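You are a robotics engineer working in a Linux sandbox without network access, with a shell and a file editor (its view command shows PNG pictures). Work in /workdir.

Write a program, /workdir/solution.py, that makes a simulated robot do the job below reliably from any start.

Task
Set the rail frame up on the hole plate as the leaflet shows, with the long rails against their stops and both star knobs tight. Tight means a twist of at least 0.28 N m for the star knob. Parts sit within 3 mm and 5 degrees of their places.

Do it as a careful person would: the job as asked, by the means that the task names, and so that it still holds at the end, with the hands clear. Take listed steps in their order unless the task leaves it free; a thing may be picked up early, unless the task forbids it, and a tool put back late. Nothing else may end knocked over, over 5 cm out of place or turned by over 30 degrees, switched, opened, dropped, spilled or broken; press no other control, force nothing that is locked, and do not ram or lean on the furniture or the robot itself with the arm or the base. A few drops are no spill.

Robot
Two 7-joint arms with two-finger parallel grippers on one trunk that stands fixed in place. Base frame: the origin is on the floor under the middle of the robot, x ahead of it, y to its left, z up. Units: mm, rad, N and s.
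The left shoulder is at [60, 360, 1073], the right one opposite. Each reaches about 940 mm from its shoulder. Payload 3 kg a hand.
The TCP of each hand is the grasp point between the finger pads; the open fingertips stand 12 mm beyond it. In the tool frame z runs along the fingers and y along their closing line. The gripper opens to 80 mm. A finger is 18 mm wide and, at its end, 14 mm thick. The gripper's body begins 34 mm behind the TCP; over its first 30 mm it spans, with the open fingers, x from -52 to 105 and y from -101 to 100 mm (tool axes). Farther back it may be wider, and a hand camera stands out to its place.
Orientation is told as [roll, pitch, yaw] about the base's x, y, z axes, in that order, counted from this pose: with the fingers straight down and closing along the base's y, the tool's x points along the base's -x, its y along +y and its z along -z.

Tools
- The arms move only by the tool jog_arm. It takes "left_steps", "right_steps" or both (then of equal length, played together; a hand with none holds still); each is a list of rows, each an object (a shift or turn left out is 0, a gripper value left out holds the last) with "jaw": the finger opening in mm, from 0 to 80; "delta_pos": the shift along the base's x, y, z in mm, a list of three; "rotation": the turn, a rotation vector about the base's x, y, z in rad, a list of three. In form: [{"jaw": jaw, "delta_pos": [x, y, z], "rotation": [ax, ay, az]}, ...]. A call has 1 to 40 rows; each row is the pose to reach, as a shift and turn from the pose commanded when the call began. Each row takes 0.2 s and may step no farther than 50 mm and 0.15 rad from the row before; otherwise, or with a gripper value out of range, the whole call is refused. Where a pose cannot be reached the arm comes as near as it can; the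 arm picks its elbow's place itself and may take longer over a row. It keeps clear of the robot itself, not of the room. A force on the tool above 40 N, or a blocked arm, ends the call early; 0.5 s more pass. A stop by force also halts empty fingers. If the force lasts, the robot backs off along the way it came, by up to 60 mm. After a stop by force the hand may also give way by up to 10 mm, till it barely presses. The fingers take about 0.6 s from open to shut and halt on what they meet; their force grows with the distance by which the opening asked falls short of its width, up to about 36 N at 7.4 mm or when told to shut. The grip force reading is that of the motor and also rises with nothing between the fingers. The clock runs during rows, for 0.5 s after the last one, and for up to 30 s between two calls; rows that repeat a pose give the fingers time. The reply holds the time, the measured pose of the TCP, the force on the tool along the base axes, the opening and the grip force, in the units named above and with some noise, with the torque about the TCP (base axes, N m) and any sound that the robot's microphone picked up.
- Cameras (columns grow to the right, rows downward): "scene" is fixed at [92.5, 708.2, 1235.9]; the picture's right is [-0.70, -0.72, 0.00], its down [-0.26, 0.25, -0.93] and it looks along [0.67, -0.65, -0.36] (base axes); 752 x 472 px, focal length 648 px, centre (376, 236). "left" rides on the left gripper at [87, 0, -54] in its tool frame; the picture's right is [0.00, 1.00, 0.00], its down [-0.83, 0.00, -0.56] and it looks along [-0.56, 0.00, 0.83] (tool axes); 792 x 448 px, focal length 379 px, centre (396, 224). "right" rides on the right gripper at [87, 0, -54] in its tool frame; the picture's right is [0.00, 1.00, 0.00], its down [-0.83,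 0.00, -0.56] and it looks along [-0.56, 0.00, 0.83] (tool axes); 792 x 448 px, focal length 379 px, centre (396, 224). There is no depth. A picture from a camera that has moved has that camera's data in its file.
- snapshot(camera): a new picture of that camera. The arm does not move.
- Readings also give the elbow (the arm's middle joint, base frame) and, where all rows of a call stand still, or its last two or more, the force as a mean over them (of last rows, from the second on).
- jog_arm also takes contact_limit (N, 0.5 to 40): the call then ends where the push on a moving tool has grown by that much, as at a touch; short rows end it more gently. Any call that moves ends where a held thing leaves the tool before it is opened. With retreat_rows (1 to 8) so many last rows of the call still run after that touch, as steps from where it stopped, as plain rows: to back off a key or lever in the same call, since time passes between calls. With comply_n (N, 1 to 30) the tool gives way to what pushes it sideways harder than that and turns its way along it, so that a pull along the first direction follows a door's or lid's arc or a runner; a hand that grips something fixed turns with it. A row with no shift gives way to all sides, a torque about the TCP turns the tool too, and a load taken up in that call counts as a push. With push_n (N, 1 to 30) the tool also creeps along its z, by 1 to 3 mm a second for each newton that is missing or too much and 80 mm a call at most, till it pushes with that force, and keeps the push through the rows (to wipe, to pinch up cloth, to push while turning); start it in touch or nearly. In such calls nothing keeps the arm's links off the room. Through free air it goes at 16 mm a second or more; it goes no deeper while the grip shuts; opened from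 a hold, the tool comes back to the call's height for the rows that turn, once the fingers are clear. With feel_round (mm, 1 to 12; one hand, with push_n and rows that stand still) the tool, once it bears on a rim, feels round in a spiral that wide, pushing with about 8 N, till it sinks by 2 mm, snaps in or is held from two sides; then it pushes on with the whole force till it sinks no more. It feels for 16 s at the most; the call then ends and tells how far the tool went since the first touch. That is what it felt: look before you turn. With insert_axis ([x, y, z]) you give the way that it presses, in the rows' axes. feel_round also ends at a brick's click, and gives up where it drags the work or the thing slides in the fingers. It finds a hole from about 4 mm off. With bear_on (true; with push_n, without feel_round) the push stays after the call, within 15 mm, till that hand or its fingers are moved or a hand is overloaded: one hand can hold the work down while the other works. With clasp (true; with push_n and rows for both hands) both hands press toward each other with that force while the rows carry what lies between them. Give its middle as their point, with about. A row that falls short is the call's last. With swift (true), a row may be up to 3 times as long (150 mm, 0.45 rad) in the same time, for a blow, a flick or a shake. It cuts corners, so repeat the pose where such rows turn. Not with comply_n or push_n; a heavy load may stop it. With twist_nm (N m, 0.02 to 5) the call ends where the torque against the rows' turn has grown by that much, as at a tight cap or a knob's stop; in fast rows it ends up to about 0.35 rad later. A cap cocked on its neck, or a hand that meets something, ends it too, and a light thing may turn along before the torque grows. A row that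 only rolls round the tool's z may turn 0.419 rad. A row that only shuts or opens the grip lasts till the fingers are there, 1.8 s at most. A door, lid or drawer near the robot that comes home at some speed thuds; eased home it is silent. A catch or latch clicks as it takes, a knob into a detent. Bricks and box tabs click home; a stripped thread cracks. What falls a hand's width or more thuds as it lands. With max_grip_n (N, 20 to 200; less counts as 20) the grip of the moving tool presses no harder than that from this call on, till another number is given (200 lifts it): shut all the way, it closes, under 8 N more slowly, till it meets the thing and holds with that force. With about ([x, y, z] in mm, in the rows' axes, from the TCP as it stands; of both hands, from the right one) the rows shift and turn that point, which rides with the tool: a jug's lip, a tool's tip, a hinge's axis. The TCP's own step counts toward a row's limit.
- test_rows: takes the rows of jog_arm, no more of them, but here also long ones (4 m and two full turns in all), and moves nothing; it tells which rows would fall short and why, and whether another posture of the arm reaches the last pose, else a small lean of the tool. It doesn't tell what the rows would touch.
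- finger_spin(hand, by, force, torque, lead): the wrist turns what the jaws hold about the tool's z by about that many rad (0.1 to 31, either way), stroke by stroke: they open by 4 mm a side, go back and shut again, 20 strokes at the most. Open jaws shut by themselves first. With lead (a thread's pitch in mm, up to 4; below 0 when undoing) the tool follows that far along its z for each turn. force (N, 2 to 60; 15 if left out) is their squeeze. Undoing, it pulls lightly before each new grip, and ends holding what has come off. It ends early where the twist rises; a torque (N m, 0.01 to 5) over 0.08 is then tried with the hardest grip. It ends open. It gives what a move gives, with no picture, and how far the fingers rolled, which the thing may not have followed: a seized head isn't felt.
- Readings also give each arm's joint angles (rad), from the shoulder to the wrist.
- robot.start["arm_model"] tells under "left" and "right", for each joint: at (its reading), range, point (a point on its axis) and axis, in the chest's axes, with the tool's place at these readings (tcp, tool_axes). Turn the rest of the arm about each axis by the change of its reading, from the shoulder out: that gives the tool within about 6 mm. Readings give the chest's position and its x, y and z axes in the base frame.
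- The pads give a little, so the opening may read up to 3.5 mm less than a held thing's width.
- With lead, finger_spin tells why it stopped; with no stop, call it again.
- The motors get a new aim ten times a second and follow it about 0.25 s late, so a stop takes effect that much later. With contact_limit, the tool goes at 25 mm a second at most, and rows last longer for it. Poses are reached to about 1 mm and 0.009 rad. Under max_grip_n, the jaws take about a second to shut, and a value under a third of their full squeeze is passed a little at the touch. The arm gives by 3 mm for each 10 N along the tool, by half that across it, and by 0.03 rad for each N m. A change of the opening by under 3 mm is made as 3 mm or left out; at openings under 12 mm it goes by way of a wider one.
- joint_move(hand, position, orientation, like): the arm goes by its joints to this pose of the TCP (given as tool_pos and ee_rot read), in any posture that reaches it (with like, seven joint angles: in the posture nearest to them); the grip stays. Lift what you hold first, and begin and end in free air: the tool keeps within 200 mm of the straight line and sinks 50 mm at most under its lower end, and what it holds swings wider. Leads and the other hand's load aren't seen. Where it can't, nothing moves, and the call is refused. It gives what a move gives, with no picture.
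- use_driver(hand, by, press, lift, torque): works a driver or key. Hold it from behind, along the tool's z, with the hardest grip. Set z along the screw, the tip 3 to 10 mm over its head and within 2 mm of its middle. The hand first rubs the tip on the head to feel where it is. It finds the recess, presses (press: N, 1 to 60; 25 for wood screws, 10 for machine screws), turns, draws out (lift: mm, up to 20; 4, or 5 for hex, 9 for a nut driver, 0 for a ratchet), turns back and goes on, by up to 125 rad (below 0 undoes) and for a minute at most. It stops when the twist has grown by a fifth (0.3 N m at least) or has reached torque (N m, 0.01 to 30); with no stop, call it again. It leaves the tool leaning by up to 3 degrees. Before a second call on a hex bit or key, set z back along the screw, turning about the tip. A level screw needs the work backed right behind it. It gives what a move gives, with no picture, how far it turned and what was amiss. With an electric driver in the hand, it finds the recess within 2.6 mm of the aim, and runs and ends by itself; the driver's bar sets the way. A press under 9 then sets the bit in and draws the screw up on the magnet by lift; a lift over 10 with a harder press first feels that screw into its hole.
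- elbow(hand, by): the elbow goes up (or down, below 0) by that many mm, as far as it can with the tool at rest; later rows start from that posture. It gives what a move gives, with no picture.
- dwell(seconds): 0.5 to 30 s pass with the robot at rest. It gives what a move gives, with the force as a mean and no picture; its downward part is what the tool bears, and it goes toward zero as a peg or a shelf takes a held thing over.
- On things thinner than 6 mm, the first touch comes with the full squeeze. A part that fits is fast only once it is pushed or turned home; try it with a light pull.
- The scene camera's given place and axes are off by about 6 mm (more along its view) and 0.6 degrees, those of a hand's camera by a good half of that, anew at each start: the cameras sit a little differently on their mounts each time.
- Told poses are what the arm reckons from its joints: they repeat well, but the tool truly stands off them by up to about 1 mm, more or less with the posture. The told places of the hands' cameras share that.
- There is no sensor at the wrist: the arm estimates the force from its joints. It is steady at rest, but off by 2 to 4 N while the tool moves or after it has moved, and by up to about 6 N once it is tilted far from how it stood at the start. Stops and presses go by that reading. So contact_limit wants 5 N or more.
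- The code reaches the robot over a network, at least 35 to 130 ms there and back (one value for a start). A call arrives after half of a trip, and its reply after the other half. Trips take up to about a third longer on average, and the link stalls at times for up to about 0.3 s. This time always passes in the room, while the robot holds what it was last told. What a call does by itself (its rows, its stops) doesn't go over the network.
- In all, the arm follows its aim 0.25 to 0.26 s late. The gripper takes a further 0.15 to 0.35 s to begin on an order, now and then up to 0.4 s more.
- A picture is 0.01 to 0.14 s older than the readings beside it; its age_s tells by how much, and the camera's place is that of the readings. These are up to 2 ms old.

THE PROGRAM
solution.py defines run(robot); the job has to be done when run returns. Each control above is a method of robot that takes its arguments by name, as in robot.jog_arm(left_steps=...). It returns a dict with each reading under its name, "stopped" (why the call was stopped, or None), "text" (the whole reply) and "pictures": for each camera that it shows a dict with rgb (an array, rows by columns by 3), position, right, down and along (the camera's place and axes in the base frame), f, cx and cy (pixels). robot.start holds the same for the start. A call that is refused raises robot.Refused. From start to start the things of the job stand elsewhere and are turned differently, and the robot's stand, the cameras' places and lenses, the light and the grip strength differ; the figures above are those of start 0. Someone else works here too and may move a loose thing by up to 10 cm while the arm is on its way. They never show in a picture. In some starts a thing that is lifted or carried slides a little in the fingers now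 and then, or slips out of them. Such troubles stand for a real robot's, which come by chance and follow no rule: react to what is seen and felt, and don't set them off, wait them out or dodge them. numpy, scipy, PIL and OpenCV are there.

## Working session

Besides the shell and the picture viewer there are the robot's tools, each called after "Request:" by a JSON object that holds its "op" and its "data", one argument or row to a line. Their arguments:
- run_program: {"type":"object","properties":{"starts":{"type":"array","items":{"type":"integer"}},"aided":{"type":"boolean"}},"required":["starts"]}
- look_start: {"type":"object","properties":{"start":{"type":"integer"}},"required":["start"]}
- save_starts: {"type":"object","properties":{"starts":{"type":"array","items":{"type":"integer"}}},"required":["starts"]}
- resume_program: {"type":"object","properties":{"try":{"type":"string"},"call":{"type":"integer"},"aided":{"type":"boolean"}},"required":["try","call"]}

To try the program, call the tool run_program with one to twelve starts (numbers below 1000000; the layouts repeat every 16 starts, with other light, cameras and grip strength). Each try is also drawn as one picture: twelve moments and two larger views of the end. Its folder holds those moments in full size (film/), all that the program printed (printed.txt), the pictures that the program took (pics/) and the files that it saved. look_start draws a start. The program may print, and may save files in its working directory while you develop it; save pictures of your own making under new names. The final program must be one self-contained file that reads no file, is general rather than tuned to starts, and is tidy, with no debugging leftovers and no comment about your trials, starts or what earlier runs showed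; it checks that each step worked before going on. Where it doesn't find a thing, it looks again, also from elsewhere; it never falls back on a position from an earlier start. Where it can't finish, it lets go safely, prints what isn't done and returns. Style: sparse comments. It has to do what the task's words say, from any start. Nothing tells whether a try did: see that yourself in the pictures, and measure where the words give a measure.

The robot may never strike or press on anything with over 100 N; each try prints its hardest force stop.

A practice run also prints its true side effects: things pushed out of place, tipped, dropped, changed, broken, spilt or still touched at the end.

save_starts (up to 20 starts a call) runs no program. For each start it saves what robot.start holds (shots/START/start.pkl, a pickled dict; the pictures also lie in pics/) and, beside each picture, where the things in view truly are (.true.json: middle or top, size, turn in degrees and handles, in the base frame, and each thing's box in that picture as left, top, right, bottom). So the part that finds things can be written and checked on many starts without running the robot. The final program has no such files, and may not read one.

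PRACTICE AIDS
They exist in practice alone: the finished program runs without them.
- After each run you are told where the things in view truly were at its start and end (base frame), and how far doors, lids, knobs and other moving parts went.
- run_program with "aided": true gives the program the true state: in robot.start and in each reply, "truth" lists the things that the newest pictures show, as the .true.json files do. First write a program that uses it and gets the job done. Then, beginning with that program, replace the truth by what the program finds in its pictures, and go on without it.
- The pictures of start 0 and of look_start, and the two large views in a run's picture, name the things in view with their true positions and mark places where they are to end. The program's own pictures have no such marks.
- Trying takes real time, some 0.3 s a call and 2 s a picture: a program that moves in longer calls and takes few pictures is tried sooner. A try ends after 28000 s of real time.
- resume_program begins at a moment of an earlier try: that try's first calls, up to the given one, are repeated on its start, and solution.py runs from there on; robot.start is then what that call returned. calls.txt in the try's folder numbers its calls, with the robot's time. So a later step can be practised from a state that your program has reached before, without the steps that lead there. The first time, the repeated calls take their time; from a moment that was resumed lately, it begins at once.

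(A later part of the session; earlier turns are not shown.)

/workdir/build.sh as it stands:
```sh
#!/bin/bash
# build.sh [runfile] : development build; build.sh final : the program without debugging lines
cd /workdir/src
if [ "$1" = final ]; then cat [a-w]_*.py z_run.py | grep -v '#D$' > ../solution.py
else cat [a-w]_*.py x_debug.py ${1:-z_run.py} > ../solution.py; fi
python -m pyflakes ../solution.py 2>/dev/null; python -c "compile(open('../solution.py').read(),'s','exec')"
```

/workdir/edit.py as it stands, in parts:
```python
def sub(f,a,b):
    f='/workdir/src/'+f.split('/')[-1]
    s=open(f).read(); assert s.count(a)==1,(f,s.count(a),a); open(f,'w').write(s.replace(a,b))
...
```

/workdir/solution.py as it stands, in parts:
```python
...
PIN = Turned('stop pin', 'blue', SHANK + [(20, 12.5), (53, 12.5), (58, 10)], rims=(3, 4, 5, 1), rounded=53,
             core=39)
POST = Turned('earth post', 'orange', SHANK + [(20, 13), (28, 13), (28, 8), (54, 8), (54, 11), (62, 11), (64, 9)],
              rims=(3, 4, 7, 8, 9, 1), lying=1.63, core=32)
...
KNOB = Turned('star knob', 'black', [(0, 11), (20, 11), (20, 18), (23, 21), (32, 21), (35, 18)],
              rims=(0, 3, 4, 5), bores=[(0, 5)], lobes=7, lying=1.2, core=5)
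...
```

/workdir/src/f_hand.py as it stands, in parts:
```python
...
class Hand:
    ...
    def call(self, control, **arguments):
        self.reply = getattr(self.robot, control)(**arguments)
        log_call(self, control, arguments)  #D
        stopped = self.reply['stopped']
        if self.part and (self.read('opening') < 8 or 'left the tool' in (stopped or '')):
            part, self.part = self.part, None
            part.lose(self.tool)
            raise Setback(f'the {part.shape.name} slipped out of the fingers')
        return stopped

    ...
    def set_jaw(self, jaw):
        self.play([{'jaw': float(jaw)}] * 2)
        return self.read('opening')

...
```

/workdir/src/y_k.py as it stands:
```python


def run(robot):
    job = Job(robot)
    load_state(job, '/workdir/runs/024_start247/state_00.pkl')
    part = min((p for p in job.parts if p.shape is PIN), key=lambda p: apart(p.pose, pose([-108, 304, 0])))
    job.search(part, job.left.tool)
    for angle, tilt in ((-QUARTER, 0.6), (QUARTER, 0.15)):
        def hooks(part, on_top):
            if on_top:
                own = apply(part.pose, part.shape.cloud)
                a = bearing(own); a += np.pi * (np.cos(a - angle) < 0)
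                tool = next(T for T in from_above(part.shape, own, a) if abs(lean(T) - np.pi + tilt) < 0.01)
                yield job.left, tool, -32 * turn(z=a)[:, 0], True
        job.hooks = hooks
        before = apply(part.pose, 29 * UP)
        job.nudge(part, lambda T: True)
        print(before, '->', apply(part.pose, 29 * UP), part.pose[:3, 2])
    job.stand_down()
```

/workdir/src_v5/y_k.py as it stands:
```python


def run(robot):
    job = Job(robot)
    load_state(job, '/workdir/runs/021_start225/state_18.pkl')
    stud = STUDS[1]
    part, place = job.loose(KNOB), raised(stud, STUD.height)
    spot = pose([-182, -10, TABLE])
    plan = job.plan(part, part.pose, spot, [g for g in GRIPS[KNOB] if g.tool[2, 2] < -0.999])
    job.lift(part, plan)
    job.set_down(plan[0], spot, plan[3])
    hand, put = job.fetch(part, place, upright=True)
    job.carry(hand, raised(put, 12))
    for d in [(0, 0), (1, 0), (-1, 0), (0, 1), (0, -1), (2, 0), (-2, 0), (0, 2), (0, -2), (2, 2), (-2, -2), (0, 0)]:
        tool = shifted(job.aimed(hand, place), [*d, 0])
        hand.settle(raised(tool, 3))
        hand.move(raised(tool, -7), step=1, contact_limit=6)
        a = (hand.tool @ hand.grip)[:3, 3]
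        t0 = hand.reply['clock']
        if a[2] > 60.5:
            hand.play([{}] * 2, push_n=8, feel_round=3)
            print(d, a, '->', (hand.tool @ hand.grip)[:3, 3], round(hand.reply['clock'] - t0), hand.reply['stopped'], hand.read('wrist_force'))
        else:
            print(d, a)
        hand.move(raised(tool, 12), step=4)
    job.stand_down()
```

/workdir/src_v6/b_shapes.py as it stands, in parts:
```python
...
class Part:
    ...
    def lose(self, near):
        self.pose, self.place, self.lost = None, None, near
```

```bash
cd /workdir && cat src/i_job.py
```

```text
# ---------------------------------------------------------------- moving a part

# Shifts along the pads, for a part that does not go in where it was seen to fit.
PROBES = (0, 0, 1.3, -1.3, 2.6, -2.6)


class Fitter(Bench):
    """Takes single parts from where they lie to where they belong."""

    def plan(self, part, start, place, grips, margin=MARGIN):
        """How to take a part to a place in one grip: (hand, grip, tool at the start, tool at the place)."""
        here, there = self.cloud(start, part), self.cloud(place, part)
        for hand in self.hands_by(start[1, 3]):
            best, least = None, np.inf
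            for grip in sorted(grips, key=lambda grip: grip.cost):
                if grip.cost >= least:
                    break
                cost, take = best_tool(hand, start, part.shape, grip, here, margin)
                if grip.cost + cost < least:
                    more, put = best_tool(hand, place, part.shape, grip, there)
                    if grip.cost + cost + more < least:
                        best, least = (hand, grip, take, put), grip.cost + cost + more
            if best:
                return best
        return None

    def close_on(self, hand, part, grip, tool):
        """Shuts the fingers; true if they then hold something as wide as the part."""
        if abs(hand.set_jaw(0) - grip.width + 1) > 2.6:
            hand.set_jaw(grip.jaw)
            return False
        hand.grip = shifted(inverse(tool) @ part.pose, (inverse(hand.tool) @ tool)[:3, 3] * [1, 0, 1])
        hand.part, hand.width, hand.source, part.pose = part, grip.width, (part.pose, tool), None
        return True

    def approach(self, hand, part, tool, jaw):
        """Goes above a pose and measures the part once more; false if it is not as it was thought to be.

        The fingers may hide much of it, so a part that other views have just shown unmoved is trusted.
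        """
        self.other(hand).park()
        before, confirmed, part.confirmed = part.pose, part.confirmed, False
        hand.travel(raised(tool, 42), jaw=jaw)
        if not self.refind(hand.look(), part) and not confirmed:
            self.search(part, before)
            part.confirmed = apart(before, part.pose) < 3
            return False
        return apart(before, part.pose) < 4 and askew(before, part.pose) < 0.12

    def gets_down(self, hand, tool, slack, **gently):
        """Lowers the fingers to a pose; if something stops them short of it, that spot is kept in mind."""
        if hand.feel_to(tool, **gently) < slack:
            return True
        tips = lattice(0, np.array([-1, 1]) * (hand.read('opening') / 2 + 7), 12)
        self.felt = np.vstack([self.felt, apply(hand.tool, tips)])
        return False

    def grasp(self, hand, part, grip, tool):
        """Closes the fingers on a part; false, with the part's place brought up to date, if that fails."""
        before = part.pose
        if not self.approach(hand, part, tool, grip.jaw):
            return False
        tool = part.pose @ inverse(before) @ tool
        hand.settle(raised(tool, 20), within=1.0)
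        if self.gets_down(hand, tool, 2.5) and self.close_on(hand, part, grip, tool):
            return True
        hand.move(raised(tool, 42), step=20)
        self.search(part, part.pose)
        return False

    def lift(self, part, plan):
        hand, grip, take, _ = plan
        if self.grasp(hand, part, grip, take):
            self.felt = self.felt[:0]
            hand.move(raised(hand.tool, 27), step=9)
        return bool(hand.part)

    def carry(self, hand, T):
        """Takes the held part to a pose, no higher than it takes to clear what lies on the way."""
        def cells(points):
            return tuple(np.clip(points[:, :2] / 5 + 150, 0, 299).astype(int).T)

        if sum(part.pose is None for part in self.parts) == 1:
            points, ground = self.obstacles(hand.part), np.zeros((300, 300))
            np.maximum.at(ground, cells(points), points[:, 2])
            ground = cv2.dilate(ground, np.ones((9, 9), np.uint8))
            body = np.vstack([apply(hand.grip, hand.part.shape.cloud), hand_cloud(np.eye(4), hand.width)])
            way = [hand.tool] + [hand.within_reach(P) for P in hand.between(hand.tool, T, 22)]
            bodies = (apply(raised(P, -P[2, 3]), body) for P in way)
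            gap = 12 + 0.04 * hand.part.shape.length
            needed = np.minimum([(ground[cells(points)] + gap - points[:, 2]).max() for points in bodies], CRUISE)
            needed[[0, -1]] = np.maximum(needed[[0, -1]], [hand.tool[2, 3], T[2, 3]])
            rows = np.arange(len(way))
            heights = (needed - 12 * np.maximum(np.abs(rows[:, None] - rows) - 1, 0)).max(1)
            way = [raised(P, z - P[2, 3]) for P, z in zip(way, heights)]
            if hand.move(way[0], *way, way[-1], T) not in (None, 'out of reach'):
                raise Setback(f'the {hand.part.shape.name} met something on its way')
        if hand.miss(T) > 4:
            hand.travel(T)

    def held_over(self, hand, place):
        """The tool's pose that puts the held part on a place in the grip that it has, or None."""
        grip, above = Grip(hand.width, 0, 0), raised(place, 3)
        grip.tool = inverse(hand.grip)
        cost, put = best_tool(hand, above, hand.part.shape, grip, self.cloud(above, hand.part))
        return raised(put, -3) if cost < np.inf else None

    def fetch(self, part, place, upright=False):
        """Takes a part up in a grip that suits its place; returns the hand and its pose at that place."""
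        shape = part.shape
        usual = [grip for grip in GRIPS[shape] if grip.square and (not upright or grip.tool[2, 2] < -0.999)]

        def plan_from(T):
            fallen = lean(T) > 0.6
            return self.plan(part, T, place, usual) or fallen and self.plan(part, T, T, FALLEN_GRIPS[shape])

        for _ in range(10):
            plan = plan_from(part.pose)
            if not plan:
                helped = self.relay(part, plan_from) or self.nudge(part, plan_from)
                if not (helped or self.relay(part, plan_from, TIGHT)):
                    self.felt = self.felt[:0]
                    part.lose(part.pose)
                    raise Setback(f'there is no way to grip the {shape.name}')
            elif self.lift(part, plan):
                hand, grip, _, put = plan
                if grip not in usual:
                    hand = self.hand_over(hand, part, place)
                    put = self.held_over(hand, place)
                if put is not None and (not upright or put[2, 2] < -0.999):
                    return hand, put
                self.put_aside(hand)
        raise Setback(f'the {shape.name} could not be taken')

    def free_spots(self, part, fallen=False):
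        """Places where a part may be set down for a while: upright, and if it has fallen also on its side."""
        shape = part.shape
        levels, yaws = [(x, y, TABLE) for x in (-182, -205) for y in (-10, -70, 50, -130, 110, -190, 170)], [QUARTER]
        if shape.length < 100:
            levels, yaws = levels + [(-70, 0, 0), (60, 0, 0)], yaws + [0]
        if shape in PEGS:
            spots = [pose([x, y, -20]) for x in (-100, -50) for y in (-25, 25)]
        else:
            spots = [pose(level, turn(z=yaw)) for level in levels for yaw in yaws]
        if fallen:
            lying = shifted(shape.on_side(), -apply(shape.on_side(), shape.height / 2 * UP) * [1, 1, 0])
            spots += [pose(level, turn(z=yaw + end)) @ lying for level in levels for yaw in yaws for end in (0, np.pi)]
        return [T for T in spots if self.room(part, T) > 5]

    def any_grips(self, part, T, margin=MARGIN):
        """All the grips in which one of the hands could take a part that lay at T."""
        shape, here = part.shape, self.cloud(T, part)
        return [grip for grip in GRIPS[shape] + FALLEN_GRIPS[shape] + MAKESHIFT_GRIPS[shape]
                if any(best_tool(hand, T, shape, grip, here, margin)[0] < np.inf for hand in self.hands)]

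    def relay(self, part, suits, margin=MARGIN):
        """Moves a part in any grip to a spot that suits the next one; false if there is no way to one."""
        grips = self.any_grips(part, part.pose, margin)
        for spot in self.free_spots(part, fallen=lean(part.pose) > 0.6):
            plan = apart(spot, part.pose) > 5 and self.plan(part, part.pose, spot, grips, margin)
            if plan and suits(spot):
                if self.lift(part, plan):
                    self.set_down(plan[0], spot, plan[3])
                return True
        return False

    def hooks(self, part, on_top):
        """Ways to draw a part aside with the shut fingertips: (hand, tool, shift, on_top), the shortest first."""
        around, own = np.split(self.cloud(part.pose, part), [-len(part.shape.cloud)])
        snug = min(self.room(part, part.pose) - 0.5, 1.0)

        def free(hand, tool):
            return hand.reaches(tool) and clearance(tool, 0, around, TABLE + 4) > 0 and self.open_above(part, tool)

        for way, angle in itertools.product((20, 32, 45, 70), bearing(own) + AROUND):
            shift = -way * turn(z=angle)[:, 0]
            if (own.mean(0) + shift)[0] > -205 and all(self.room(part, shifted(part.pose, k * shift)) > snug
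                                                       for k in (0.5, 1)):
                tools = (from_above if on_top else from_behind)(part.shape, own, angle)
                for hand, tool in itertools.product(self.hands_by(own[0, 1]), tools):
                    if all(free(hand, shifted(tool, k * shift + 4 * UP * (not on_top))) for k in (0, 0.5, 1)):
                        yield hand, tool, shift, on_top
                        break

    def nudge(self, part, suits):
        """Draws a part out to where it suits a grip, or tips a washer off its edge; false if there is no way to."""
        def leads_to(test):
            return next((hook for hook in hooks if test(shifted(before, hook[2]))), None)

        before, hooks = part.pose, [*self.hooks(part, on_top=False), *self.hooks(part, on_top=True)]
        if not hooks:
            return False
        if part.shape is WASHER and lean(before) > 1.2:
            hand, tool, shift, on_top = max(hooks, key=lambda hook: abs(unit(hook[2]) @ before[:3, 2]).round(1))
        else:
            hand, tool, shift, on_top = (leads_to(suits) or leads_to(lambda T: self.any_grips(part, T))
                                         or min(hooks, key=lambda hook: hook[2][0]))
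        note('nudge', part.shape.name, shift, tool[:3, 2], on_top)  #D
        if self.approach(hand, part, tool, jaw=0):
            tool = part.pose @ inverse(before) @ tool
            hand.settle(raised(tool, 10 + 10 * isinstance(part.shape, Turned)))
            down = self.gets_down(hand, tool, 8, step=2, force=6)
            if down and on_top:
                hand.play([{}] * 3, push_n=7)
                hand.move(shifted(hand.tool, shift), step=3, push_n=7, contact_limit=12)
            elif down:
                hand.feel_to(shifted(hand.tool, shift), step=4, force=12)
            hand.move(raised(hand.tool, 30), step=10)
            self.search(part, shifted(before, shift))
        return True

    def hand_over(self, giver, part, place):
        """Rights a part that was taken as it lay, by passing it to the other hand; returns that hand.

        That hand takes it in a grip in which it can set it on its place, or at least down.
        """
        taker, shape, below = self.other(giver), part.shape, self.cloud(pose([-70, 0, TABLE]), part)
        giver.grip = held_at(giver.look(), shape, giver.grip)
        for spots in ([place], self.free_spots(part)):
            grips = [grip for grip in GRIPS[shape] if grip.square and any(
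                best_tool(taker, raised(T, 3), shape, grip, self.cloud(raised(T, 3), part), 2)[0] < np.inf for T in spots)]
            plan = meeting(giver, taker, grips, below)
            if plan:
                break
        else:
            raise Setback(f'the {part.shape.name} cannot be passed from hand to hand')
        given, tool, grip = plan
        note('meeting', given[:3, 3], given[:3, 2], tool[:3, 3], tool[:3, 2], giver.wrist(given), taker.wrist(tool))  #D
        self.carry(giver, given)
        tool = giver.tool @ inverse(given) @ tool
        taker.travel(drawn_back(tool, 130), jaw=grip.jaw)
        taker.move(drawn_back(tool, 30), step=25)
        where = giver.tool @ giver.grip
        overlay(taker.look(), part.shape, where, 'meet')  #D
        part.pose = where
        passed = taker.feel_to(tool) < 2.5 and self.close_on(taker, part, grip, tool)
        empty, part.pose, taker.source = giver if passed else taker, None, None
        empty.part = None
        empty.set_jaw(empty.read('opening') + 11 * passed)
        empty.move(drawn_back(empty.tool, 30), step=8)
        empty.move(drawn_back(empty.tool, 100))
        empty.park()
        if not passed:
            raise Setback(f'the other hand did not get hold of the {part.shape.name}')
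        return taker

    def aimed(self, hand, place):
        """The tool's pose that puts the held part on a place, by a fresh look at both."""
        picture = hand.look()
        hand.grip = held_at(picture, hand.part.shape, hand.grip)
        offset = plate_offset(picture)
        note('plate offset', offset)  #D
        return shifted(turned_like(place, hand.tool @ hand.grip, hand.part.shape), offset) @ inverse(hand.grip)

    def thread_on(self, hand, place, put, entry):
        """Lowers the held part into a hole or slot, or over a stud, that it meets `entry` above its place.

        A fingertip may meet the bar under a washer, which then slides down the rest of the stud by itself.
        """
        slack = 7.5 if hand.part.shape is WASHER else 3
        self.carry(hand, raised(put, entry + 12))
        for probe in PROBES:
            tool = self.aimed(hand, place)
            first = shifted(tool, probe * unit(np.cross(tool[:3, 1], UP)))
            hand.settle(raised(first, entry + 4))
            if hand.feel_to(raised(first, entry - 6), step=2.0) < 2.5 and hand.feel_to(first, step=3.5) < slack:
                return
            hand.move(raised(tool, entry + 12), step=8)
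        raise Setback(f'the {hand.part.shape.name} does not go into its place')

    def let_go(self, hand):
        part, hand.part = hand.part, None
        part.pose = hand.tool @ hand.grip
        hand.set_jaw(hand.width + 11)
        hand.move(raised(hand.tool, 42), step=15)

    def set_down(self, hand, spot, put):
        part = hand.part
        if part.shape in PEGS and lean(spot) < 0.3:
            self.thread_on(hand, spot, put, 20)
        else:
            self.carry(hand, raised(put, 25))
            hand.feel_to(self.aimed(hand, spot), step=3.5, force=7)
        self.let_go(hand)
        part.pose = turned_like(spot, part.pose, part.shape)
        if not self.refind(hand.look(), part):
            self.search(part, spot)

    def put_aside(self, hand):
        """Sets what a hand holds down on a free spot, or else where it came from."""
        part = hand.part
        for spot in self.free_spots(part, fallen=True):
            put = self.held_over(hand, spot)
            if put is not None:
                return self.set_down(hand, spot, put)
        if hand.source is None:
            raise Trouble(f'there is no room to set the {part.shape.name} down')
        self.set_down(hand, *hand.source)

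    def measure(self, picture, part, place, rise=2.0):
        """How far a part is seen to be off its place: a shift and a turn, endless if it is not seen there."""
        shape = part.shape
        guess = turned_like(place, part.pose, shape)
        T, score = locate([picture], shape, guess, resting(1.5, rise), self.covers(place, part))
        shift, twist = T[:3, 3] - place[:3, 3] - plate_offset(picture), wrap(heading(T) - heading(guess))
        note('sits', shape.name, shift, round(1000 * twist), round(score, 2))  #D
        overlay(picture, shape, T, 'sits')  #D
        if not convincing(shape, score):
            return np.full(3, np.inf), np.inf
        part.pose = shifted(spun(guess, twist), shift * (np.abs(shift) > 1.5))
        return shift, twist * isinstance(shape, Block)

    def sits(self, picture, part, place):
        shift, twist = self.measure(picture, part, place)
        return np.abs(shift).max() < 2.2 and abs(twist) < 0.07

    def bring(self, part, place, entry):
        """Sets a part on a place and makes sure, by a second look if need be, that it sits there."""
        hand, put = self.fetch(part, place)
        self.thread_on(hand, place, put, entry)
        self.let_go(hand)
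        if not self.sits(hand.look(), part, place):
            if not self.sits(self.overview(*place[:2, 3], CRUISE, hand=hand), part, place):
                part.lose(place)
                raise Setback(f'the {part.shape.name} does not sit on its place')


# ---------------------------------------------------------------- the job

PIN_HOLES = ((100, 125), (-100, -125), (-100, 125), (50, 175), (-50, 175), (100, -125))
RAIL_X, END_STOP, KNOB_SEAT = 67.5, 162.5, 50.0
KNOB_TWIST = 0.5  # N m, well over the 0.28 that counts as tight


def rail_at(x, y, skew=0.0, roll=0.0):
    """A long rail's pose on the plate with its left end at (x, y), that end swung away by `skew`."""
    return pose([x, y, 0], turn(z=QUARTER - skew) @ turn(x=roll)) @ pose([-LONG_RAIL.length / 2, 0, 0])


class Job(Fitter):
    def steps(self):
        sides = list(zip(('left', 'right'), STUDS))
        steps = [('finding the parts', self.survey)]
        steps += [(f'stop pin {n}', self.set_part, PIN, pose([*xy, -20])) for n, xy in enumerate(PIN_HOLES, 1)]
        steps += [('earth post', self.set_part, POST, pose([0, -175, -20]))]
        steps += [(f'{side} short rail', self.set_part, SHORT_RAIL, stud) for side, stud in sides]
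        steps += [('far long rail', self.set_far_rail), ('near long rail', self.set_near_rail),
                  ('long rails against their stops', self.seat_rails)]
        steps += [(f'{side} clamp bar', self.set_part, BAR, raised(stud, 30)) for side, stud in sides]
        steps += [(f'{side} washer', self.set_part, WASHER, raised(stud, 42)) for side, stud in sides]
        steps += [('long rails still against their stops', self.check_rails)]
        steps += [(f'{side} star knob', self.set_knob, stud) for side, stud in sides]
        return steps + [('the last check', self.inspect)]

    def persist(self, step, *arguments):
        for _ in range(6):
            try:
                for hand in self.hands:
                    if hand.part:
                        self.put_aside(hand)
                return step(*arguments)
            except Setback as setback:
                print(f'Setback: {setback}.')
                note('SETBACK', setback)  #D
        raise Trouble('it failed six times')

    def loose(self, shape, axis=0):
        """The next part of a kind: one that went missing, else the nearest or the rightmost."""
        parts = [part for part in self.parts if part.shape is shape and part.place is None]
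        for part in parts:
            if part.lost is not None:
                self.search(part, part.lost)
                return part
        if all(part.pose is None for part in parts):
            self.search(parts[0], np.eye(4))
        return min((part for part in parts if part.pose is not None), key=lambda part: part.pose[axis, 3])

    def placed(self, shape):
        return [part for part in self.parts if part.shape is shape and part.place is not None]

    def set_part(self, shape, place):
        part = self.loose(shape)
        self.bring(part, place, 20 if shape in PEGS else STUD.height - place[2, 3])
        part.place = place

    def set_far_rail(self):
        """The far slot's middle is out of reach, so the rail is laid into the slot's right end and slid on."""
        part = self.loose(LONG_RAIL, axis=1)
        if abs(part.pose[0, 3] - RAIL_X) > 6 or abs(part.pose[2, 3]) > 3 or lean(part.pose) > 0.05:
            self.bring(part, rail_at(75.9, 8, 0.067), 38)
        self.slide(part, RAIL_X)
        part.place = rail_at(RAIL_X, END_STOP)

    def slide(self, part, x):
        """Takes a long rail by its right end and steers it past short rail and side pin to the end pin.

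        Its inner edge is kept up, so that it does not catch in the plate's holes.
        """
        hand, grip, out = self.right, Grip(40, 28, 0.46, along=-151), np.sign(x)
        part.pose = turned_like(part.pose, rail_at(0, 0), LONG_RAIL)
        end = part.pose[1, 3] + LONG_RAIL.length / 2
        if not self.grasp(hand, part, grip, part.pose @ grip.tool):
            raise Setback('the long rail could not be gripped at its end')
        for aside, y, skew in ((3.5, 70, 0.02), (-1.0, 105, -0.002), (-0.5, 156, 0)):
            for roll in (0.025, 0.05, 0.08) if y > end else ():
                way = raised(rail_at(x + out * aside, y, out * skew, out * roll), 0.3 + 20 * roll) @ inverse(hand.grip)
                if hand.feel_to(way) < 3:
                    break
                hand.move(shifted(way, [0, hand.tool[1, 3] - way[1, 3] - 18, 0]), step=4)
        hand.move(shifted(hand.tool, [0, 10, 0]), step=1.0, contact_limit=8)
        self.let_go(hand)
        note('end at', part.pose[:3, 3])  #D
        part.pose = pose([*part.pose[:2, 3], 0], turn(z=heading(part.pose)))
        if part.pose[1, 3] + LONG_RAIL.length / 2 < END_STOP - 10:
            raise Setback('the long rail stuck on its way')

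    def set_near_rail(self):
        part, place = self.loose(LONG_RAIL), rail_at(-RAIL_X - 0.6, END_STOP - 15)
        hand, put = self.fetch(part, place)
        self.thread_on(hand, place, put, 38)
        hand.move(shifted(hand.tool, [0.3, 8, 0.6]), step=4)
        hand.move(shifted(hand.tool, [0, 12, 0]), step=1.0, contact_limit=8)
        self.let_go(hand)
        note('end at', part.pose[:3, 3])  #D
        part.place = rail_at(-RAIL_X, END_STOP)

    def rail_gaps(self):
        """How far each long rail is from its side pins, at the worse one, and from its end pin."""
        pictures, gaps = [self.overview(0, -10, 150)], {}
        for part in self.placed(LONG_RAIL):
            shift, twist = self.measure(pictures[0], part, part.place)
            if twist == np.inf:
                shift, twist = self.measure(self.overview(-30, -60, 190), part, part.place)
            if twist == np.inf or abs(shift[2]) > 3:
                raise Setback('a long rail is not seen in its slot')
            gaps[part] = abs(shift[0]) + 125 * abs(twist), -shift[1]
        return gaps

    def push(self, start, way, jaw):
        """Sets the fingers down beside a rail and presses it slowly that way, till it gives no more."""
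        hand = self.right
        hand.travel(raised(start, 25), jaw=jaw)
        if hand.feel_to(start) < 3:
            hand.move(shifted(start, way), step=0.6, contact_limit=10)
            hand.move(start, step=3)

    def seat_rails(self):
        for part, (_, short) in self.rail_gaps().items():
            x = part.place[0, 3]
            if short > 8:
                self.slide(part, x)
            self.push(pose([x, -186, 32], aim(0, 0.2)), [0, 14, 0], jaw=0)
        for part in self.placed(LONG_RAIL):
            self.push(pose([0, -25, 26], aim(-QUARTER, 0)), [7 * np.sign(part.place[0, 3]), 0, 0], jaw=60)
        if np.max(list(self.rail_gaps().values())) > 1.3:
            raise Setback('a long rail is not against its stops')

    def check_rails(self):
        if np.max(list(self.rail_gaps().values())) > 1.0:
            self.seat_rails()

    def set_knob(self, stud):
        """Runs a knob down till its twist ends the spin, then turns it with the hardest grip till it stands."""
        part = next((part for part in self.placed(KNOB) if apart(part.place, stud) < 1), None) or self.start_knob(stud)
        hand = self.hands_by(stud[1, 3])[0]
        self.other(hand).park()
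        for _ in range(9):
            self.straddle(hand, part)
            if self.spin(hand) and part.pose[2, 3] < KNOB_SEAT + 4:
                break
        self.straddle(hand, part)
        for _ in range(14):
            if self.firm_stroke(hand, part) < 0.08:
                hand.move(raised(hand.tool, 42), step=15)
                if abs(part.pose[2, 3] - KNOB_SEAT) < 2:
                    return
                break
        raise Setback('the star knob is not tight on its washer')

    def start_knob(self, stud):
        part, place = self.loose(KNOB), raised(stud, STUD.height)
        hand, put = self.fetch(part, place, upright=True)
        self.carry(hand, raised(put, 12))
        for _ in range(3):
            tool = self.aimed(hand, place)
            if lean(tool) < np.pi - 0.05 or hand.grip[2, 3] > KNOB.height + 1:
                raise Setback('the star knob has slid in the fingers')
            hand.settle(raised(tool, 3))
            hand.move(raised(tool, -7), step=1, contact_limit=6)
            note('knob touch', (hand.tool @ hand.grip)[:3, 3])  #D
            if hand.tool[2, 3] > tool[2, 3] - 2.7:
                hand.play([{}] * 2, push_n=8, feel_round=3)
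            note('knob base', (hand.tool @ hand.grip)[:3, 3])  #D
            if hand.tool[2, 3] < tool[2, 3] - 2.7:
                hand.part, part.pose, part.place = None, hand.tool @ hand.grip, raised(stud, KNOB_SEAT)
                self.spin(hand)
                return part
            hand.move(raised(tool, 12), step=4)
        raise Setback('the star knob does not go over its stud')

    def spin(self, hand):
        return hand.call('finger_spin', hand=hand.name, by=14, force=20, torque=KNOB_TWIST, lead=1.5)

    def straddle(self, hand, part):
        """Measures how far down and round a knob is, and sets the open fingers to its lobes."""
        stud = raised(part.place, -KNOB_SEAT)
        if apart(hand.tool, stud) > 5:
            hand.travel(pose([*stud[:2, 3], CRUISE], aim(hand.side * QUARTER, 0)), jaw=62)
        for _ in range(2):
            picture = hand.look()
            guesses = [raised(spun(stud, heading(part.pose)), z) for z in (50, 54, 58, 62)]
            T, score = max((locate([picture], KNOB, T, resting(0.6, 3.0)) for T in guesses), key=lambda found: found[1])
            note('knob', T[:3, 3], round(heading(T), 3), round(score, 2), plate_offset(picture))  #D
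            overlay(picture, KNOB, T, 'knob')  #D
            if score > 0.4:
                break
            hand.move(spun(raised(hand.tool, 15), 0.4), step=15, jaw=62)
        else:
            part.lose(stud)
            raise Setback('the star knob is not on its stud')
        part.pose = raised(spun(stud, heading(T)), T[2, 3])
        tools = [spun(part.pose, angle) @ GRIPS[KNOB][0].tool for angle in spins(KNOB, GRIPS[KNOB][0])]
        tool = min(tools, key=lambda T: abs(hand.wrist(T)[1] - 0.85))
        hand.move(pose(hand.tool[:3, 3], tool[:3, :3]))
        if hand.feel_to(tool, step=4) > 2.5:
            raise Setback('the fingers do not get round the star knob')

    def firm_stroke(self, hand, part):
        """Turns a knob with the hardest grip; returns how far it is seen to have followed."""
        before = heading(part.pose)
        hand.play([{'jaw': 0.0}] * 2, max_grip_n=200)
        hand.play([{'rotation': [0, 0, -0.04 * row]} for row in range(1, 16)])
        note('   twist', hand.read('moment'))  #D
        hand.set_jaw(62)
        self.straddle(hand, part)
        return (before - heading(part.pose) + 0.15) % KNOB.period - 0.15

    def inspect(self):
        """Looks once more at everything that can be seen, from up to three sides."""
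        doubtful = [part for shape in (PIN, POST, LONG_RAIL, BAR, KNOB) for part in self.placed(shape)]
        for x, y in ((0, -100), (0, 100), (-70, 10), (60, -40)):
            if doubtful:
                picture = self.overview(x, y, 170)
                doubtful = [part for part in doubtful if not self.sits(picture, part, part.place)]
        if doubtful:
            raise Trouble('not seen in place: ' + ', '.join(part.shape.name for part in doubtful))

    def stand_down(self):
        """Leaves both hands empty and clear of the work."""
        for hand in self.hands:
            for action in (self.put_aside, self.lower_and_open, Hand.park):
                if hand.part or action is Hand.park:
                    try:
                        action(hand)
                    except (Trouble, hand.robot.Refused) as trouble:
                        print(f'While clearing away: {trouble}.')

    def lower_and_open(self, hand):
        hand.feel_to(raised(hand.tool, TABLE - hand.tool[2, 3]))
        self.let_go(hand)
```

```bash
cd /workdir && python - <<'E'
from edit import *
sub('src/f_hand.py', """            part.lose(self.tool)
            raise Setback""", """            part.lose(self.tool)
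            self.set_jaw(self.width + 11)  # the shutting fingers may have caught it again by an edge
            raise Setback""")
E
cat edit.py; grep -n "set_jaw(self.width" -B4 -A3 src/f_hand.py; cat src/h_cell.py
```

```text
def sub(f,a,b):
    f='/workdir/src/'+f.split('/')[-1]
    s=open(f).read(); assert s.count(a)==1,(f,s.count(a),a); open(f,'w').write(s.replace(a,b))
def between(f,a,b,new):
    f='/workdir/src/'+f.split('/')[-1]
    s=open(f).read(); assert s.count(a)==1,(f,a); i=s.index(a); j=s.index(b,i+1) if b else len(s); open(f,'w').write(s[:i]+new+s[j:])
91-        stopped = self.reply['stopped']
92-        if self.part and (self.read('opening') < 8 or 'left the tool' in (stopped or '')):
93-            part, self.part = self.part, None
94-            part.lose(self.tool)
95:            self.set_jaw(self.width + 11)  # the shutting fingers may have caught it again by an edge
96-            raise Setback(f'the {part.shape.name} slipped out of the fingers')
97-        return stopped
98-
# ---------------------------------------------------------------- knowing where things are

KIT = {LONG_RAIL: 2, SHORT_RAIL: 2, BAR: 2, WASHER: 2, PIN: 6, POST: 1, KNOB: 2, RACK: 1}
STORED_AT = {PIN: TABLE + 6, POST: TABLE + 6, BAR: TABLE + 10, WASHER: TABLE + 10}
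STUDS = [pose([0, 75, 0]), pose([0, -75, 0])]
YELLOW_EDGE = box_points([-128, -200, TABLE], [-122, 200, 0], 10)


def stored(shape):
    return pose(STORED_AT.get(shape, TABLE) * UP)


class Bench:
    """The two hands, and what they have seen and felt of the things on the table."""

    def __init__(self, robot):
        self.robot = robot  #D
        self.hands = self.left, self.right = Hand(robot, 'left'), Hand(robot, 'right')
        self.parts = [Part(shape) for shape, count in KIT.items() for _ in range(count)]
        self.leaflet = Part(LEAFLET)
        self.fixtures = [self.leaflet, Part(PLATE, pose(TABLE * UP))] + [Part(STUD, T) for T in STUDS]
        self.felt = np.zeros((0, 3))

    def other(self, hand):
        return self.left if hand is self.right else self.right

    def hands_by(self, y):
        return (self.left, self.right) if y > 0 else (self.right, self.left)

    def known(self, but=None):
        return [part for part in self.fixtures + self.parts if part.pose is not None and part is not but]

    def obstacles(self, part):
        clouds = [apply(other.pose, other.shape.cloud) for other in self.known(but=part)]
        return np.vstack(clouds + [self.felt])

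    def cloud(self, T, part):
        """Points on everything near a pose, with a part reckoned to be at that pose."""
        points = self.obstacles(part)
        near = np.linalg.norm(points[:, :2] - T[:2, 3], axis=1) < max(170, part.shape.length / 2 + 50)
        return np.vstack([points[near], apply(T, part.shape.cloud)])

    def covers(self, T, part):
        """The things that may hide a part at T from above."""
        return [other for other in self.known(but=part) if other.shape not in (PLATE, RACK, LEAFLET)
                and apart(other.pose, T) < (other.shape.length + part.shape.length) / 2 + 25
                and other.pose[2, 3] + other.shape.height > T[2, 3] + 3]

    def overlaps(self, shape, T, score=0.0):
        """Whether a part at T would be inside the table or a thing; a clear sight overrules other loose kinds."""
        firm = (other for other in self.known() if score < 0.78 or other.shape is shape
                or other.place is not None or other in self.fixtures)
        return any(map(Part(shape, T).clashes, firm)) or apply(T, shape.cloud)[:, 2].min() < TABLE - 5

    def supported(self, shape, T):
        """Whether a part at T would rest on the table, its low tray or a known thing."""
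        points = apply(T, shape.cloud)
        return points[:, 2].min() < TABLE + 16 or any(
            other.shape.depth(apply(inverse(other.pose), points)).max() > -5 for other in self.known())

    def room(self, part, T):
        """The gap that a part would leave at T to the other things that reach its height."""
        around, own = np.split(self.cloud(T, part), [-len(part.shape.cloud)])
        level = own[:, 2].min() + (21 if part.shape in PEGS and lean(T) < 0.3 else 1)
        axes = unit(T[:2, np.argsort(np.abs(T[2, :3]))[:2]].T).T
        around, own = around[around[:, 2] > level, :2] @ axes, own[:, :2] @ axes
        return np.maximum(own.min(0) - around, around - own.max(0)).max(1).min(initial=50)

    def open_above(self, part, tool):
        """Whether the shut fingertips come straight down to a pose without meeting anything but this part."""
        tips = apply(tool, box_points([-9, -14, 12], [9, 14, 12], 6))
        column = np.vstack([tips + height * UP for height in (0, 8, 16, 24)])
        return all(other.shape.depth(apply(inverse(other.pose), column)).max() < -0.5 for other in self.known(but=part))

    def find_plate(self):
        left, right = self.left, self.right
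        left.move(pose([470, 470, 1030], aim(np.pi, 0)))
        for x, y, z in ((560, -110, 1060), (600, -20, 1100), (520, -200, 1080), (620, 60, 1060)):
            right.move(pose([x, y, z], aim(np.pi, 0)))
            plate = find_plate(right.look())
            if plate is not None:
                left.plate, right.plate = plate, plate
                return
        raise Trouble('the hole plate was not found')

    def calibrate(self, hand):
        side, pictures = hand.side, []
        views = ((-90, 190, np.pi, 0), (-60, 135, np.pi - 0.7, -0.15), (-60, 150, 1.6, 0),
                 (-20, 160, 0.6, 0.15), (0, 160, -0.2, 0.45), (10, 110, -0.2, 0.35))
        for y in (110, 70):
            for x, z, yaw, tilt in views:
                hand.move(pose([x, side * y, z], aim(side * yaw, tilt)))
                pictures.append(hand.look())
            mount, plate, miss = calibrate(pictures, np.eye(4))
            if miss < 0.5:
                hand.mount, hand.plate = mount, hand.plate @ plate
                note('CAL', hand.name, mount.round(5).tolist(), hand.plate[:3, 3].round(2).tolist(), round(heading(hand.plate), 5), round(miss, 2))  #D
                return
        raise Trouble(f'the {hand.name} camera could not be calibrated on the plate')

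    def overview(self, x, y, height=190, tilt=0.5, hand=None):
        """A picture from above a point of the table, by the nearer hand unless one is given."""
        hand = hand or self.hands_by(y)[0]
        self.other(hand).park()
        hand.travel(pose([np.clip(x - 30, -230, 90), y, height], aim(0, tilt)), jaw=80)
        return hand.look()

    def spot(self, pictures, but=None):
        """Gives the parts whose places are not known yet those that the pictures show, the surest first."""
        def missing(shape):
            return [part for part in self.parts if part.shape is shape and part.pose is None and part.lost is None]

        finds = [(shape, *find) for shape in KIT if shape is not but and missing(shape) for picture in pictures
                 for find in sightings(picture, shape, [stored(shape)], resting())]
        for shape, T, score in sorted(finds, key=lambda find: (find[0] is RACK) - find[2]):
            if shape is RACK and sum(part.shape in PEGS and apart(part.pose, T) < 85 for part in self.known()) < 5:
                continue
            if missing(shape) and score > 0.45 and convincing(shape, score) and not self.overlaps(shape, T):
                missing(shape)[0].pose = T
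                note('spot', shape.name, T[:3, 3], round(score, 2))  #D

    def survey(self):
        self.find_plate()
        pictures = []
        for hand in (self.right, self.left):
            self.other(hand).park()
            self.calibrate(hand)
            for y in (-30, 60, -120):
                if self.leaflet.pose is None:
                    self.leaflet.pose = find_leaflet(self.overview(40, y, tilt=0.8, hand=hand))
                    note('leaflet', self.leaflet.pose is not None and self.leaflet.pose[:3, 3])  #D
            pictures += [self.overview(x, y * hand.side) for x, y in ((60, 350), (-80, 350), (-170, 190))]
        self.spot(pictures)
        for x, y in ((-150, 470), (0, 470), (0, 230), (-170, 0), (0, -230), (0, -470), (-150, -470)):
            if any(part.pose is None for part in self.parts):
                self.spot([self.overview(x, y)])

    def refind(self, picture, part):
        """Measures a part anew; false if the picture does not show it where it was."""
        T, score = locate([picture], part.shape, part.pose, resting(), self.covers(part.pose, part))
        found = convincing(part.shape, score) and (score > 0.55 or coloured_right(picture, part.shape, T))
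        note('refind', part.shape.name, T[:3, 3], T[:3, 3] - part.pose[:3, 3], round(score, 2), found)  #D
        if score < 0.55: overlay(picture, part.shape, T, 'refind')  #D
        if found:
            part.pose = T
        return found

    def coloured_like(self, shape):
        """Points on the known things whose colour could be taken for that of a part's core."""
        kinds = (LEAFLET, PIN) if shape is PIN else (LEAFLET, POST, KNOB, BAR)
        return [apply(part.pose, part.shape.cloud) for part in self.known() if part.shape in kinds] + [YELLOW_EDGE]

    def matches(self, picture, shape, rests, spread, least):
        for T, score in sightings(picture, shape, rests, spread):
            middle = apply(T, shape.height / 2 * UP)
            sight = middle + np.linspace(-0.5, 0.5, 80)[:, None] * (picture.eye - middle)
            twin = any(part.shape is shape and shape.depth(apply(inverse(part.pose), sight)).max() > 0
                       for part in self.known())
            if score > least and not twin and not self.overlaps(shape, raised(T, 4), score):
                yield T

    def suspects(self, picture, shape, near):
        """Where a picture may show a part: as it is stored, then by its colour, then on any level."""
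        yield from self.matches(picture, shape, [stored(shape)], resting(), 0.55)
        if shape.core:
            cores = picture.on_level(colour_patches(picture, shape, self.coloured_like(shape)), 0.0)
            yield from sorted((pose(core - shape.core * UP) for core in cores), key=lambda T: apart(T, near))
        rests = [np.eye(4), shape.on_side()] if isinstance(shape, Block) else [np.eye(4)]
        stray = [raised(rest, level) for rest in rests for level in (TABLE + 2, 0, 30)]
        yield from self.matches(picture, shape, [stored(shape), *stray], resting(20.0, 5.0, 0.1), 0.33)

    def examine(self, picture, part, guess):
        """A suspect's pose and merit, with pictures from two more sides; less where it was sought in vain before."""
        shape, (x, y, _) = part.shape, apply(guess, part.shape.height / 2 * UP)
        hand, covers = self.hands_by(y)[0], self.covers(guess, part)
        pictures = [picture] + [self.overview(x, y + aside, CRUISE, hand=hand) for aside in (-60, 60)]
        finds = [triangulate(pictures, shape, guess, covers)]
        if shape.core:
            finds.append(tumbled(pictures, shape, guess, self.coloured_like(shape), covers))
        elif shape is WASHER:
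            finds.append(on_edge(pictures, shape, guess))
        elif finds[0][1] < 0.6:
            finds.append(triangulate(pictures, shape, rolled_over(shape, finds[0][0]), covers))
        T, score = max(finds, key=lambda found: found[1])
        note('examine', shape.name, guess[:3, 3], '->', T[:3, 3], 'axis', T[:3, 2], [round(f[1], 2) for f in finds], [bool(coloured_right(p, shape, T)) for p in pictures], self.overlaps(shape, T, score), self.supported(shape, T))  #D
        [overlay(p, shape, T, 'examine') for p in pictures]  #D
        coloured = sum(coloured_right(picture, shape, T) for picture in pictures) > 1
        possible = self.supported(shape, T) and not self.overlaps(shape, T, score)
        doubt = 0.08 * sum(apart(T, before) < 10 for before in part.finds)
        return T, (score - doubt) * (convincing(shape, score) and coloured and possible)

    def review(self, picture, but):
        """Brings the places of the other loose things up to date."""
        for other in self.parts:
            if other.pose is not None and other.place is None and in_view(picture, other.shape, other.pose) > 0.95:
                if not self.refind(picture, other):
                    other.pose = None
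        self.spot([picture], but)

    def search(self, part, near):
        """Looks for a part, first round the place where it was, then all over the table.

        A weak match is taken only after more and more views have shown nothing better.
        """
        part.lose(near)
        places = itertools.product((70, -50, -170), (-470, -310, -150, 0, 150, 310, 470))
        places = [near[:2, 3], *sorted(places, key=lambda xy: np.linalg.norm(xy - near[:2, 3]))]
        tried, best, merit = [], None, 0.0
        for count, (x, y) in enumerate(places):
            wanted = (0.42 if part.shape in PEGS else 0.55 if isinstance(part.shape, Turned) else 0.65) - 0.015 * count
            picture = self.overview(x, y)
            self.review(picture, part.shape)
            fresh = (T for T in self.suspects(picture, part.shape, near) if T[0, 3] > -270
                     and sum(apart(T, before) < 12 for before in tried) < 2)
            for guess in itertools.islice(fresh, 3):
                tried.append(guess)
                best, merit = max((best, merit), self.examine(picture, part, guess), key=lambda found: found[1])
                if merit > wanted:
                    break
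            if merit > wanted:
                for other in filter(Part(part.shape, best).clashes, self.known()):
                    other.pose = None
                part.pose, part.lost = best, None
                part.finds.append(best)
                return self.spot([picture])
        raise Trouble(f'the {part.shape.name} was not found')
```

```bash
cd /workdir && cat src/g_plan.py src/z_run.py src/a_head.py
```

```text
# ---------------------------------------------------------------- grips

class Grip:
    """A way to hold a part: `tool` is the tool's pose in the part's frame."""

    def __init__(self, width, height, tilt, along=0.0, roll=0.0, yaw=0.0, back=0.0, cost=0.0):
        self.width, self.cost, self.jaw, self.square = width, cost, width + 11, not roll
        self.tool = drawn_back(pose([along, 0, height], turn(x=roll) @ aim(yaw, tilt)), back)


def graded(**choices):
    """Every mix of the choices, each given best first, at a cost that grows with its rank."""
    choices = {key: np.atleast_1d(values) for key, values in choices.items()}
    ranks = itertools.product(*(range(len(values)) for values in choices.values()))
    return [Grip(cost=0.4 * sum(rank), **{key: choices[key][i] for key, i in zip(choices, rank)}) for rank in ranks]


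GRIPS = {
    PIN: graded(width=25, height=[48, 52], tilt=[0.42, 0.3, 0.58]),
    POST: graded(width=22, height=58, tilt=[0.42, 0.3, 0.58]),
    WASHER: graded(width=30, height=[9, 12, 15], tilt=[0.3, 0.15, 0.45, 0]),
    KNOB: graded(width=41.5, height=[29, 33], tilt=[0.0, 0.2, 0.4], yaw=np.pi / 2),
    BAR: graded(width=25, height=[14, 17], tilt=[0.3, 0.4, 0.15]),
    SHORT_RAIL: graded(width=40, height=[28, 32], tilt=[0.36, 0.25, 0.48], along=[-12, -22, -32, 12, 25],
                       roll=[0, 0.1, -0.1, 0.2, -0.2]),
    LONG_RAIL: graded(width=40, height=[28, 31], tilt=[0.2, 0.46, 0.56], along=[0, 10, -10, 20, -20]),
}

FROM_FOOT = [sign * tilt for tilt in (1.57, 1.85, 2.1, 2.35, 2.6, 2.9) for sign in (-1, 1)]
FROM_HEAD = [sign * tilt for tilt in (1.3, 1.05, 0.8, 0.55, 0.25) for sign in (-1, 1)]
ON_SIDE = [QUARTER, -QUARTER]


def across(shape, tilts, *sections):
    """Grips across a turned part, at sections given as (width, height), in which the fingers touch no more of it."""
    grips = [grip for width, height in sections for grip in graded(width=width, height=height, tilt=tilts, back=[3, 7])]
    return [grip for grip in grips if clearance(grip.tool, grip.width + 1, shape.cloud, -np.inf) > 0]


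def by_ends(shape):
    return graded(width=shape.height, height=shape.height / 2, tilt=0, roll=ON_SIDE, back=[4, 7])


# A fallen part is taken so that its usual grip stays free for the other hand.
FALLEN_GRIPS = {
    PIN: across(PIN, FROM_FOOT, (15.7, 8), (25, 26)),
    POST: across(POST, FROM_FOOT, (15.7, 8), (26, 24)),
    KNOB: across(KNOB, FROM_FOOT[2:], (22, 6), (22, 3)),
    WASHER: [],
    BAR: graded(width=12, height=6, tilt=[0.4, 0.2], along=-60, roll=ON_SIDE, back=5),
    SHORT_RAIL: graded(width=30, height=15, tilt=[0.45, 0.3], along=-38, roll=ON_SIDE, back=10),
    LONG_RAIL: graded(width=30, height=15, tilt=[0.4, 0.2], along=-70, roll=ON_SIDE, back=8),
}

# Further grips, good enough to move a part from an awkward spot to a better one.
MAKESHIFT_GRIPS = {
    PIN: across(PIN, FROM_FOOT + FROM_HEAD, (25, 36), (25, 52)) + by_ends(PIN),
    POST: across(POST, FROM_FOOT + FROM_HEAD, (16, 41), (22, 58)) + across(POST, FROM_HEAD, (26, 24)) + by_ends(POST),
    KNOB: across(KNOB, FROM_FOOT + FROM_HEAD, (41.5, 28), (22, 6)) + by_ends(KNOB),
    WASHER: graded(width=30, height=[13, 16.5], tilt=[0.3, 0.45, 0.6, 0, -0.2], roll=[0, 0.12, -0.12]),
    BAR: graded(width=25, height=[15, 18], tilt=[0.3, 0.5, 0.65, 0], along=[-25, -45, -65, 30, 60]),
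    SHORT_RAIL: graded(width=40, height=[30, 34], tilt=[0.6, 0.75, 0], along=[-25, -36, 0, 30], roll=[0, 0.15, -0.15])
    + graded(width=30, height=15, tilt=[0.3, 0.55, 0], along=[0, -28], roll=ON_SIDE, back=12),
    LONG_RAIL: graded(width=40, height=31, tilt=[0.3, 0], along=[0, 35, -35], roll=[0, 0.15, -0.15])
    + graded(width=30, height=15, tilt=[0.3, 0], along=[0, 30, -30], roll=ON_SIDE, back=12),
}


# The gap in mm that a hand keeps from other things. Its model is generous, so at a pinch it may feel its way closer.
MARGIN, TIGHT = 0.5, -3.0


def spins(shape, grip):
    """The turns about its own axis that leave a part feeling the same to the fingers."""
    step = np.pi if isinstance(shape, Block) else shape.period / 2 if grip.width > 40 and shape.period else 0.16
    return np.arange(0, 2 * np.pi - 0.01, step)


def pose_cost(hand, tool, jaw, cloud, margin):
    if tool[2, 2] > -0.5 or not hand.reaches(tool, 713.5 - margin):
        return np.inf
    gap = min(clearance(tool, jaw, cloud), clearance(raised(tool, 22), jaw, cloud) + 1)
    stretch, roll = hand.wrist(tool)
    awkward = 0.25 * abs(roll - 2.8) + 5 * max(0, roll - 3.55) + 0.05 * max(0, stretch - 695) + 2 * abs(tool[2, 1])
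    return np.inf if gap < margin else awkward + 0.3 * max(0, 4.5 - gap) ** 2


def best_tool(hand, where, shape, grip, cloud, margin=MARGIN):
    """The cheapest of the like poses in which a hand can hold a part, with its cost."""
    options = (spun(where, angle) @ grip.tool for angle in spins(shape, grip))
    return min(((pose_cost(hand, T, grip.jaw, cloud, margin), T) for T in options), key=lambda option: option[0])


AROUND = np.pi / 6 * np.array([0, 6, 3, -3, 1, -1, 5, -5, 2, -2, 4, -4])


def bearing(points):
    """The direction across which a cloud is longest, seen from above."""
    x, y = np.linalg.eigh(np.cov(points[:, :2].T))[1][:, 0]
    return np.arctan2(y, x)


def from_behind(shape, cloud, angle):
    """The tool's poses with an edge of the shut fingertips beside a part, on the side that `angle` points to."""
    middle, back = (cloud.min(0) + cloud.max(0)) / 2, turn(z=angle)[:, 0]
    level = cloud[:, 2].max() - 3.5 if isinstance(shape, Block) or shape is WASHER else middle[2]
    for tilt, flip in itertools.product((0.35, 0.1, 0.6, -0.25), (1, -1)):
        gap = ((cloud - middle) @ back + np.tan(max(tilt, 0)) * (cloud[:, 2] - level)).max() + 1.3
        edge = pose([*(middle + gap * back)[:2], level], aim(angle + np.pi * (flip < 0), flip * tilt))
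        yield edge @ pose([9 * flip, 0, -12])


def from_above(shape, cloud, angle):
    """The tool's poses with the shut fingertips on top of a part; a little past the top if it may roll."""
    top = cloud[cloud[:, 2] > cloud[:, 2].max() - 1] + 6 * turn(z=angle)[:, 0] * (shape in (*PEGS, KNOB))
    middle, near = top.mean(0), top[top[:, 0].argmin()]
    for share, tilt, yaw in itertools.product((0, 0.8), (0.15, 0, 0.35, 0.6, 0.85), angle + AROUND):
        yield pose(middle + share * (near - middle), aim(yaw, tilt)) @ pose([9 * (tilt > 0), 0, -12])


def meeting(giver, taker, grips, cloud):
    """How one hand can pass its part to the other in one of these grips: (giver's tool, taker's tool, grip) or None."""
    shape, held = giver.part.shape, inverse(giver.grip)
    body = hand_cloud(held, giver.width + 11)
    stances = [(1.5 * abs(bank) + abs(yaw) + z / 50, pose([-70, 0, z], turn(z=yaw) @ turn(y=-0.2) @ turn(x=bank)))
               for bank in (0, 0.4, -0.4, 0.7, -0.7) for yaw in (0, 0.35, -0.35, 0.7, -0.7) for z in (95, 125, 175)]
    best, least = None, np.inf
    for grip in grips:
        for angle in spins(shape, grip)[::1 if shape.period else 2]:
            tool = spun(np.eye(4), angle) @ grip.tool
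            gap = min(clearance(drawn_back(tool, way), grip.jaw, body, floor=-np.inf) for way in (0, 20))
            cost = grip.cost + 0.3 * max(0, 6 - gap) ** 2 - 3 * held[:3, 2] @ tool[:3, 2]
            down, aside = unit(held[:3, 2] + tool[:3, 2]), giver.side * unit(tool[:3, 2] - held[:3, 2])
            level = pose(R=np.array([np.cross(down, aside), aside, -down]))
            for effort, stance in stances:
                if gap >= 1 and cost + effort < least:
                    tools = {giver: stance @ level @ held, taker: stance @ level @ tool}
                    total = cost + effort + 0.3 * sum((hand.wrist(T)[1] - 0.85) ** 2 for hand, T in tools.items())
                    if total < least and all(hand.at_ease(T) and clearance(T, 60, cloud) > 15
                                             for hand, T in tools.items()):
                        best, least = (*tools.values(), grip), total
    return best




def run(robot):
    job = Job(robot)
    steps = job.steps()
    try:
        while steps:
            note('STEP', steps[0][0], round(max(job.right.reply['clock'], job.left.reply['clock'])))  #D
            job.persist(*steps[0][1:])
            save_state(job, '%02d' % (len(job.steps()) - len(steps)))  #D
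            steps.pop(0)
        print('The rail frame is set up, and both star knobs are tight.')
    except (Trouble, robot.Refused) as trouble:
        print(f'Stopped: {trouble}. Not done: {", ".join(step[0] for step in steps)}.')
    job.stand_down()
"""Sets the rail frame up on the hole plate, in the order of the leaflet.

Both hand cameras are calibrated on the plate's hole grid. Every part is found by fitting its
outline to a picture, is measured again in the fingers, and is checked after it is let go.
Poses are 4 x 4 matrices in mm, counted from the middle of the plate's top: x away from the
robot, y to its left. A part's origin is the middle of its underside.
"""
import contextlib
import itertools

import cv2
import numpy as np
from scipy.optimize import least_squares
from scipy.spatial.transform import Rotation

UP = np.array([0.0, 0.0, 1.0])
QUARTER = np.pi / 2
TABLE = -28.0
FINGERS_DOWN = np.diag([-1.0, 1.0, -1.0])


class Trouble(Exception):
    """The job cannot go on."""


class Setback(Trouble):
    """A step did not work out, but may be tried again."""


# ---------------------------------------------------------------- poses

def turn(x=0.0, y=0.0, z=0.0):
    return Rotation.from_rotvec([x, y, z]).as_matrix()


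def rotvec(R):
    return Rotation.from_matrix(R).as_rotvec()


def pose(p=(0, 0, 0), R=np.eye(3)):
    T = np.eye(4)
    T[:3, :3], T[:3, 3] = R, p
    return T


def inverse(T):
    return pose(-T[:3, :3].T @ T[:3, 3], T[:3, :3].T)


def apply(T, points):
    return np.asarray(points, float) @ T[:3, :3].T + T[:3, 3]


def shifted(T, shift):
    return pose(T[:3, 3] + shift, T[:3, :3])


def raised(T, height):
    return shifted(T, height * UP)


def spun(T, angle):
    return T @ pose(R=turn(z=angle))


def drawn_back(T, distance):
    return T @ pose([0, 0, -distance])


def moved_in(frame, change, T):
    return frame @ change @ inverse(frame) @ T


def heading(T):
    return np.arctan2(T[1, 0], T[0, 0])


def apart(A, B):
    return np.linalg.norm(A[:2, 3] - B[:2, 3])


def askew(A, B):
    return np.linalg.norm(rotvec(A[:3, :3] @ B[:3, :3].T))


def lean(T):
    return np.arccos(np.clip(T[2, 2], -1, 1))


def wrap(angle, period=2 * np.pi):
    return (angle + period / 2) % period - period / 2


def unit(v):
    return v / (np.linalg.norm(v, axis=-1, keepdims=True) + 1e-12)


def aim(yaw, tilt):
    """Tool axes: `yaw` is where the camera stands from the fingers, `tilt` raises that side."""
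    return turn(z=yaw) @ turn(y=-tilt) @ turn(z=np.pi) @ FINGERS_DOWN
```

```bash
cd /workdir && ./mkres.sh 024_start242 13 right 84 -428 && python - <<'E'
import solution as s
print(s.PIN.height, s.POST.height, s.KNOB.height, max(g.jaw for d in (s.GRIPS,s.FALLEN_GRIPS,s.MAKESHIFT_GRIPS) for v in d.values() for g in v))
E
```

```text
58.0 64.0 35.0 75.0
```

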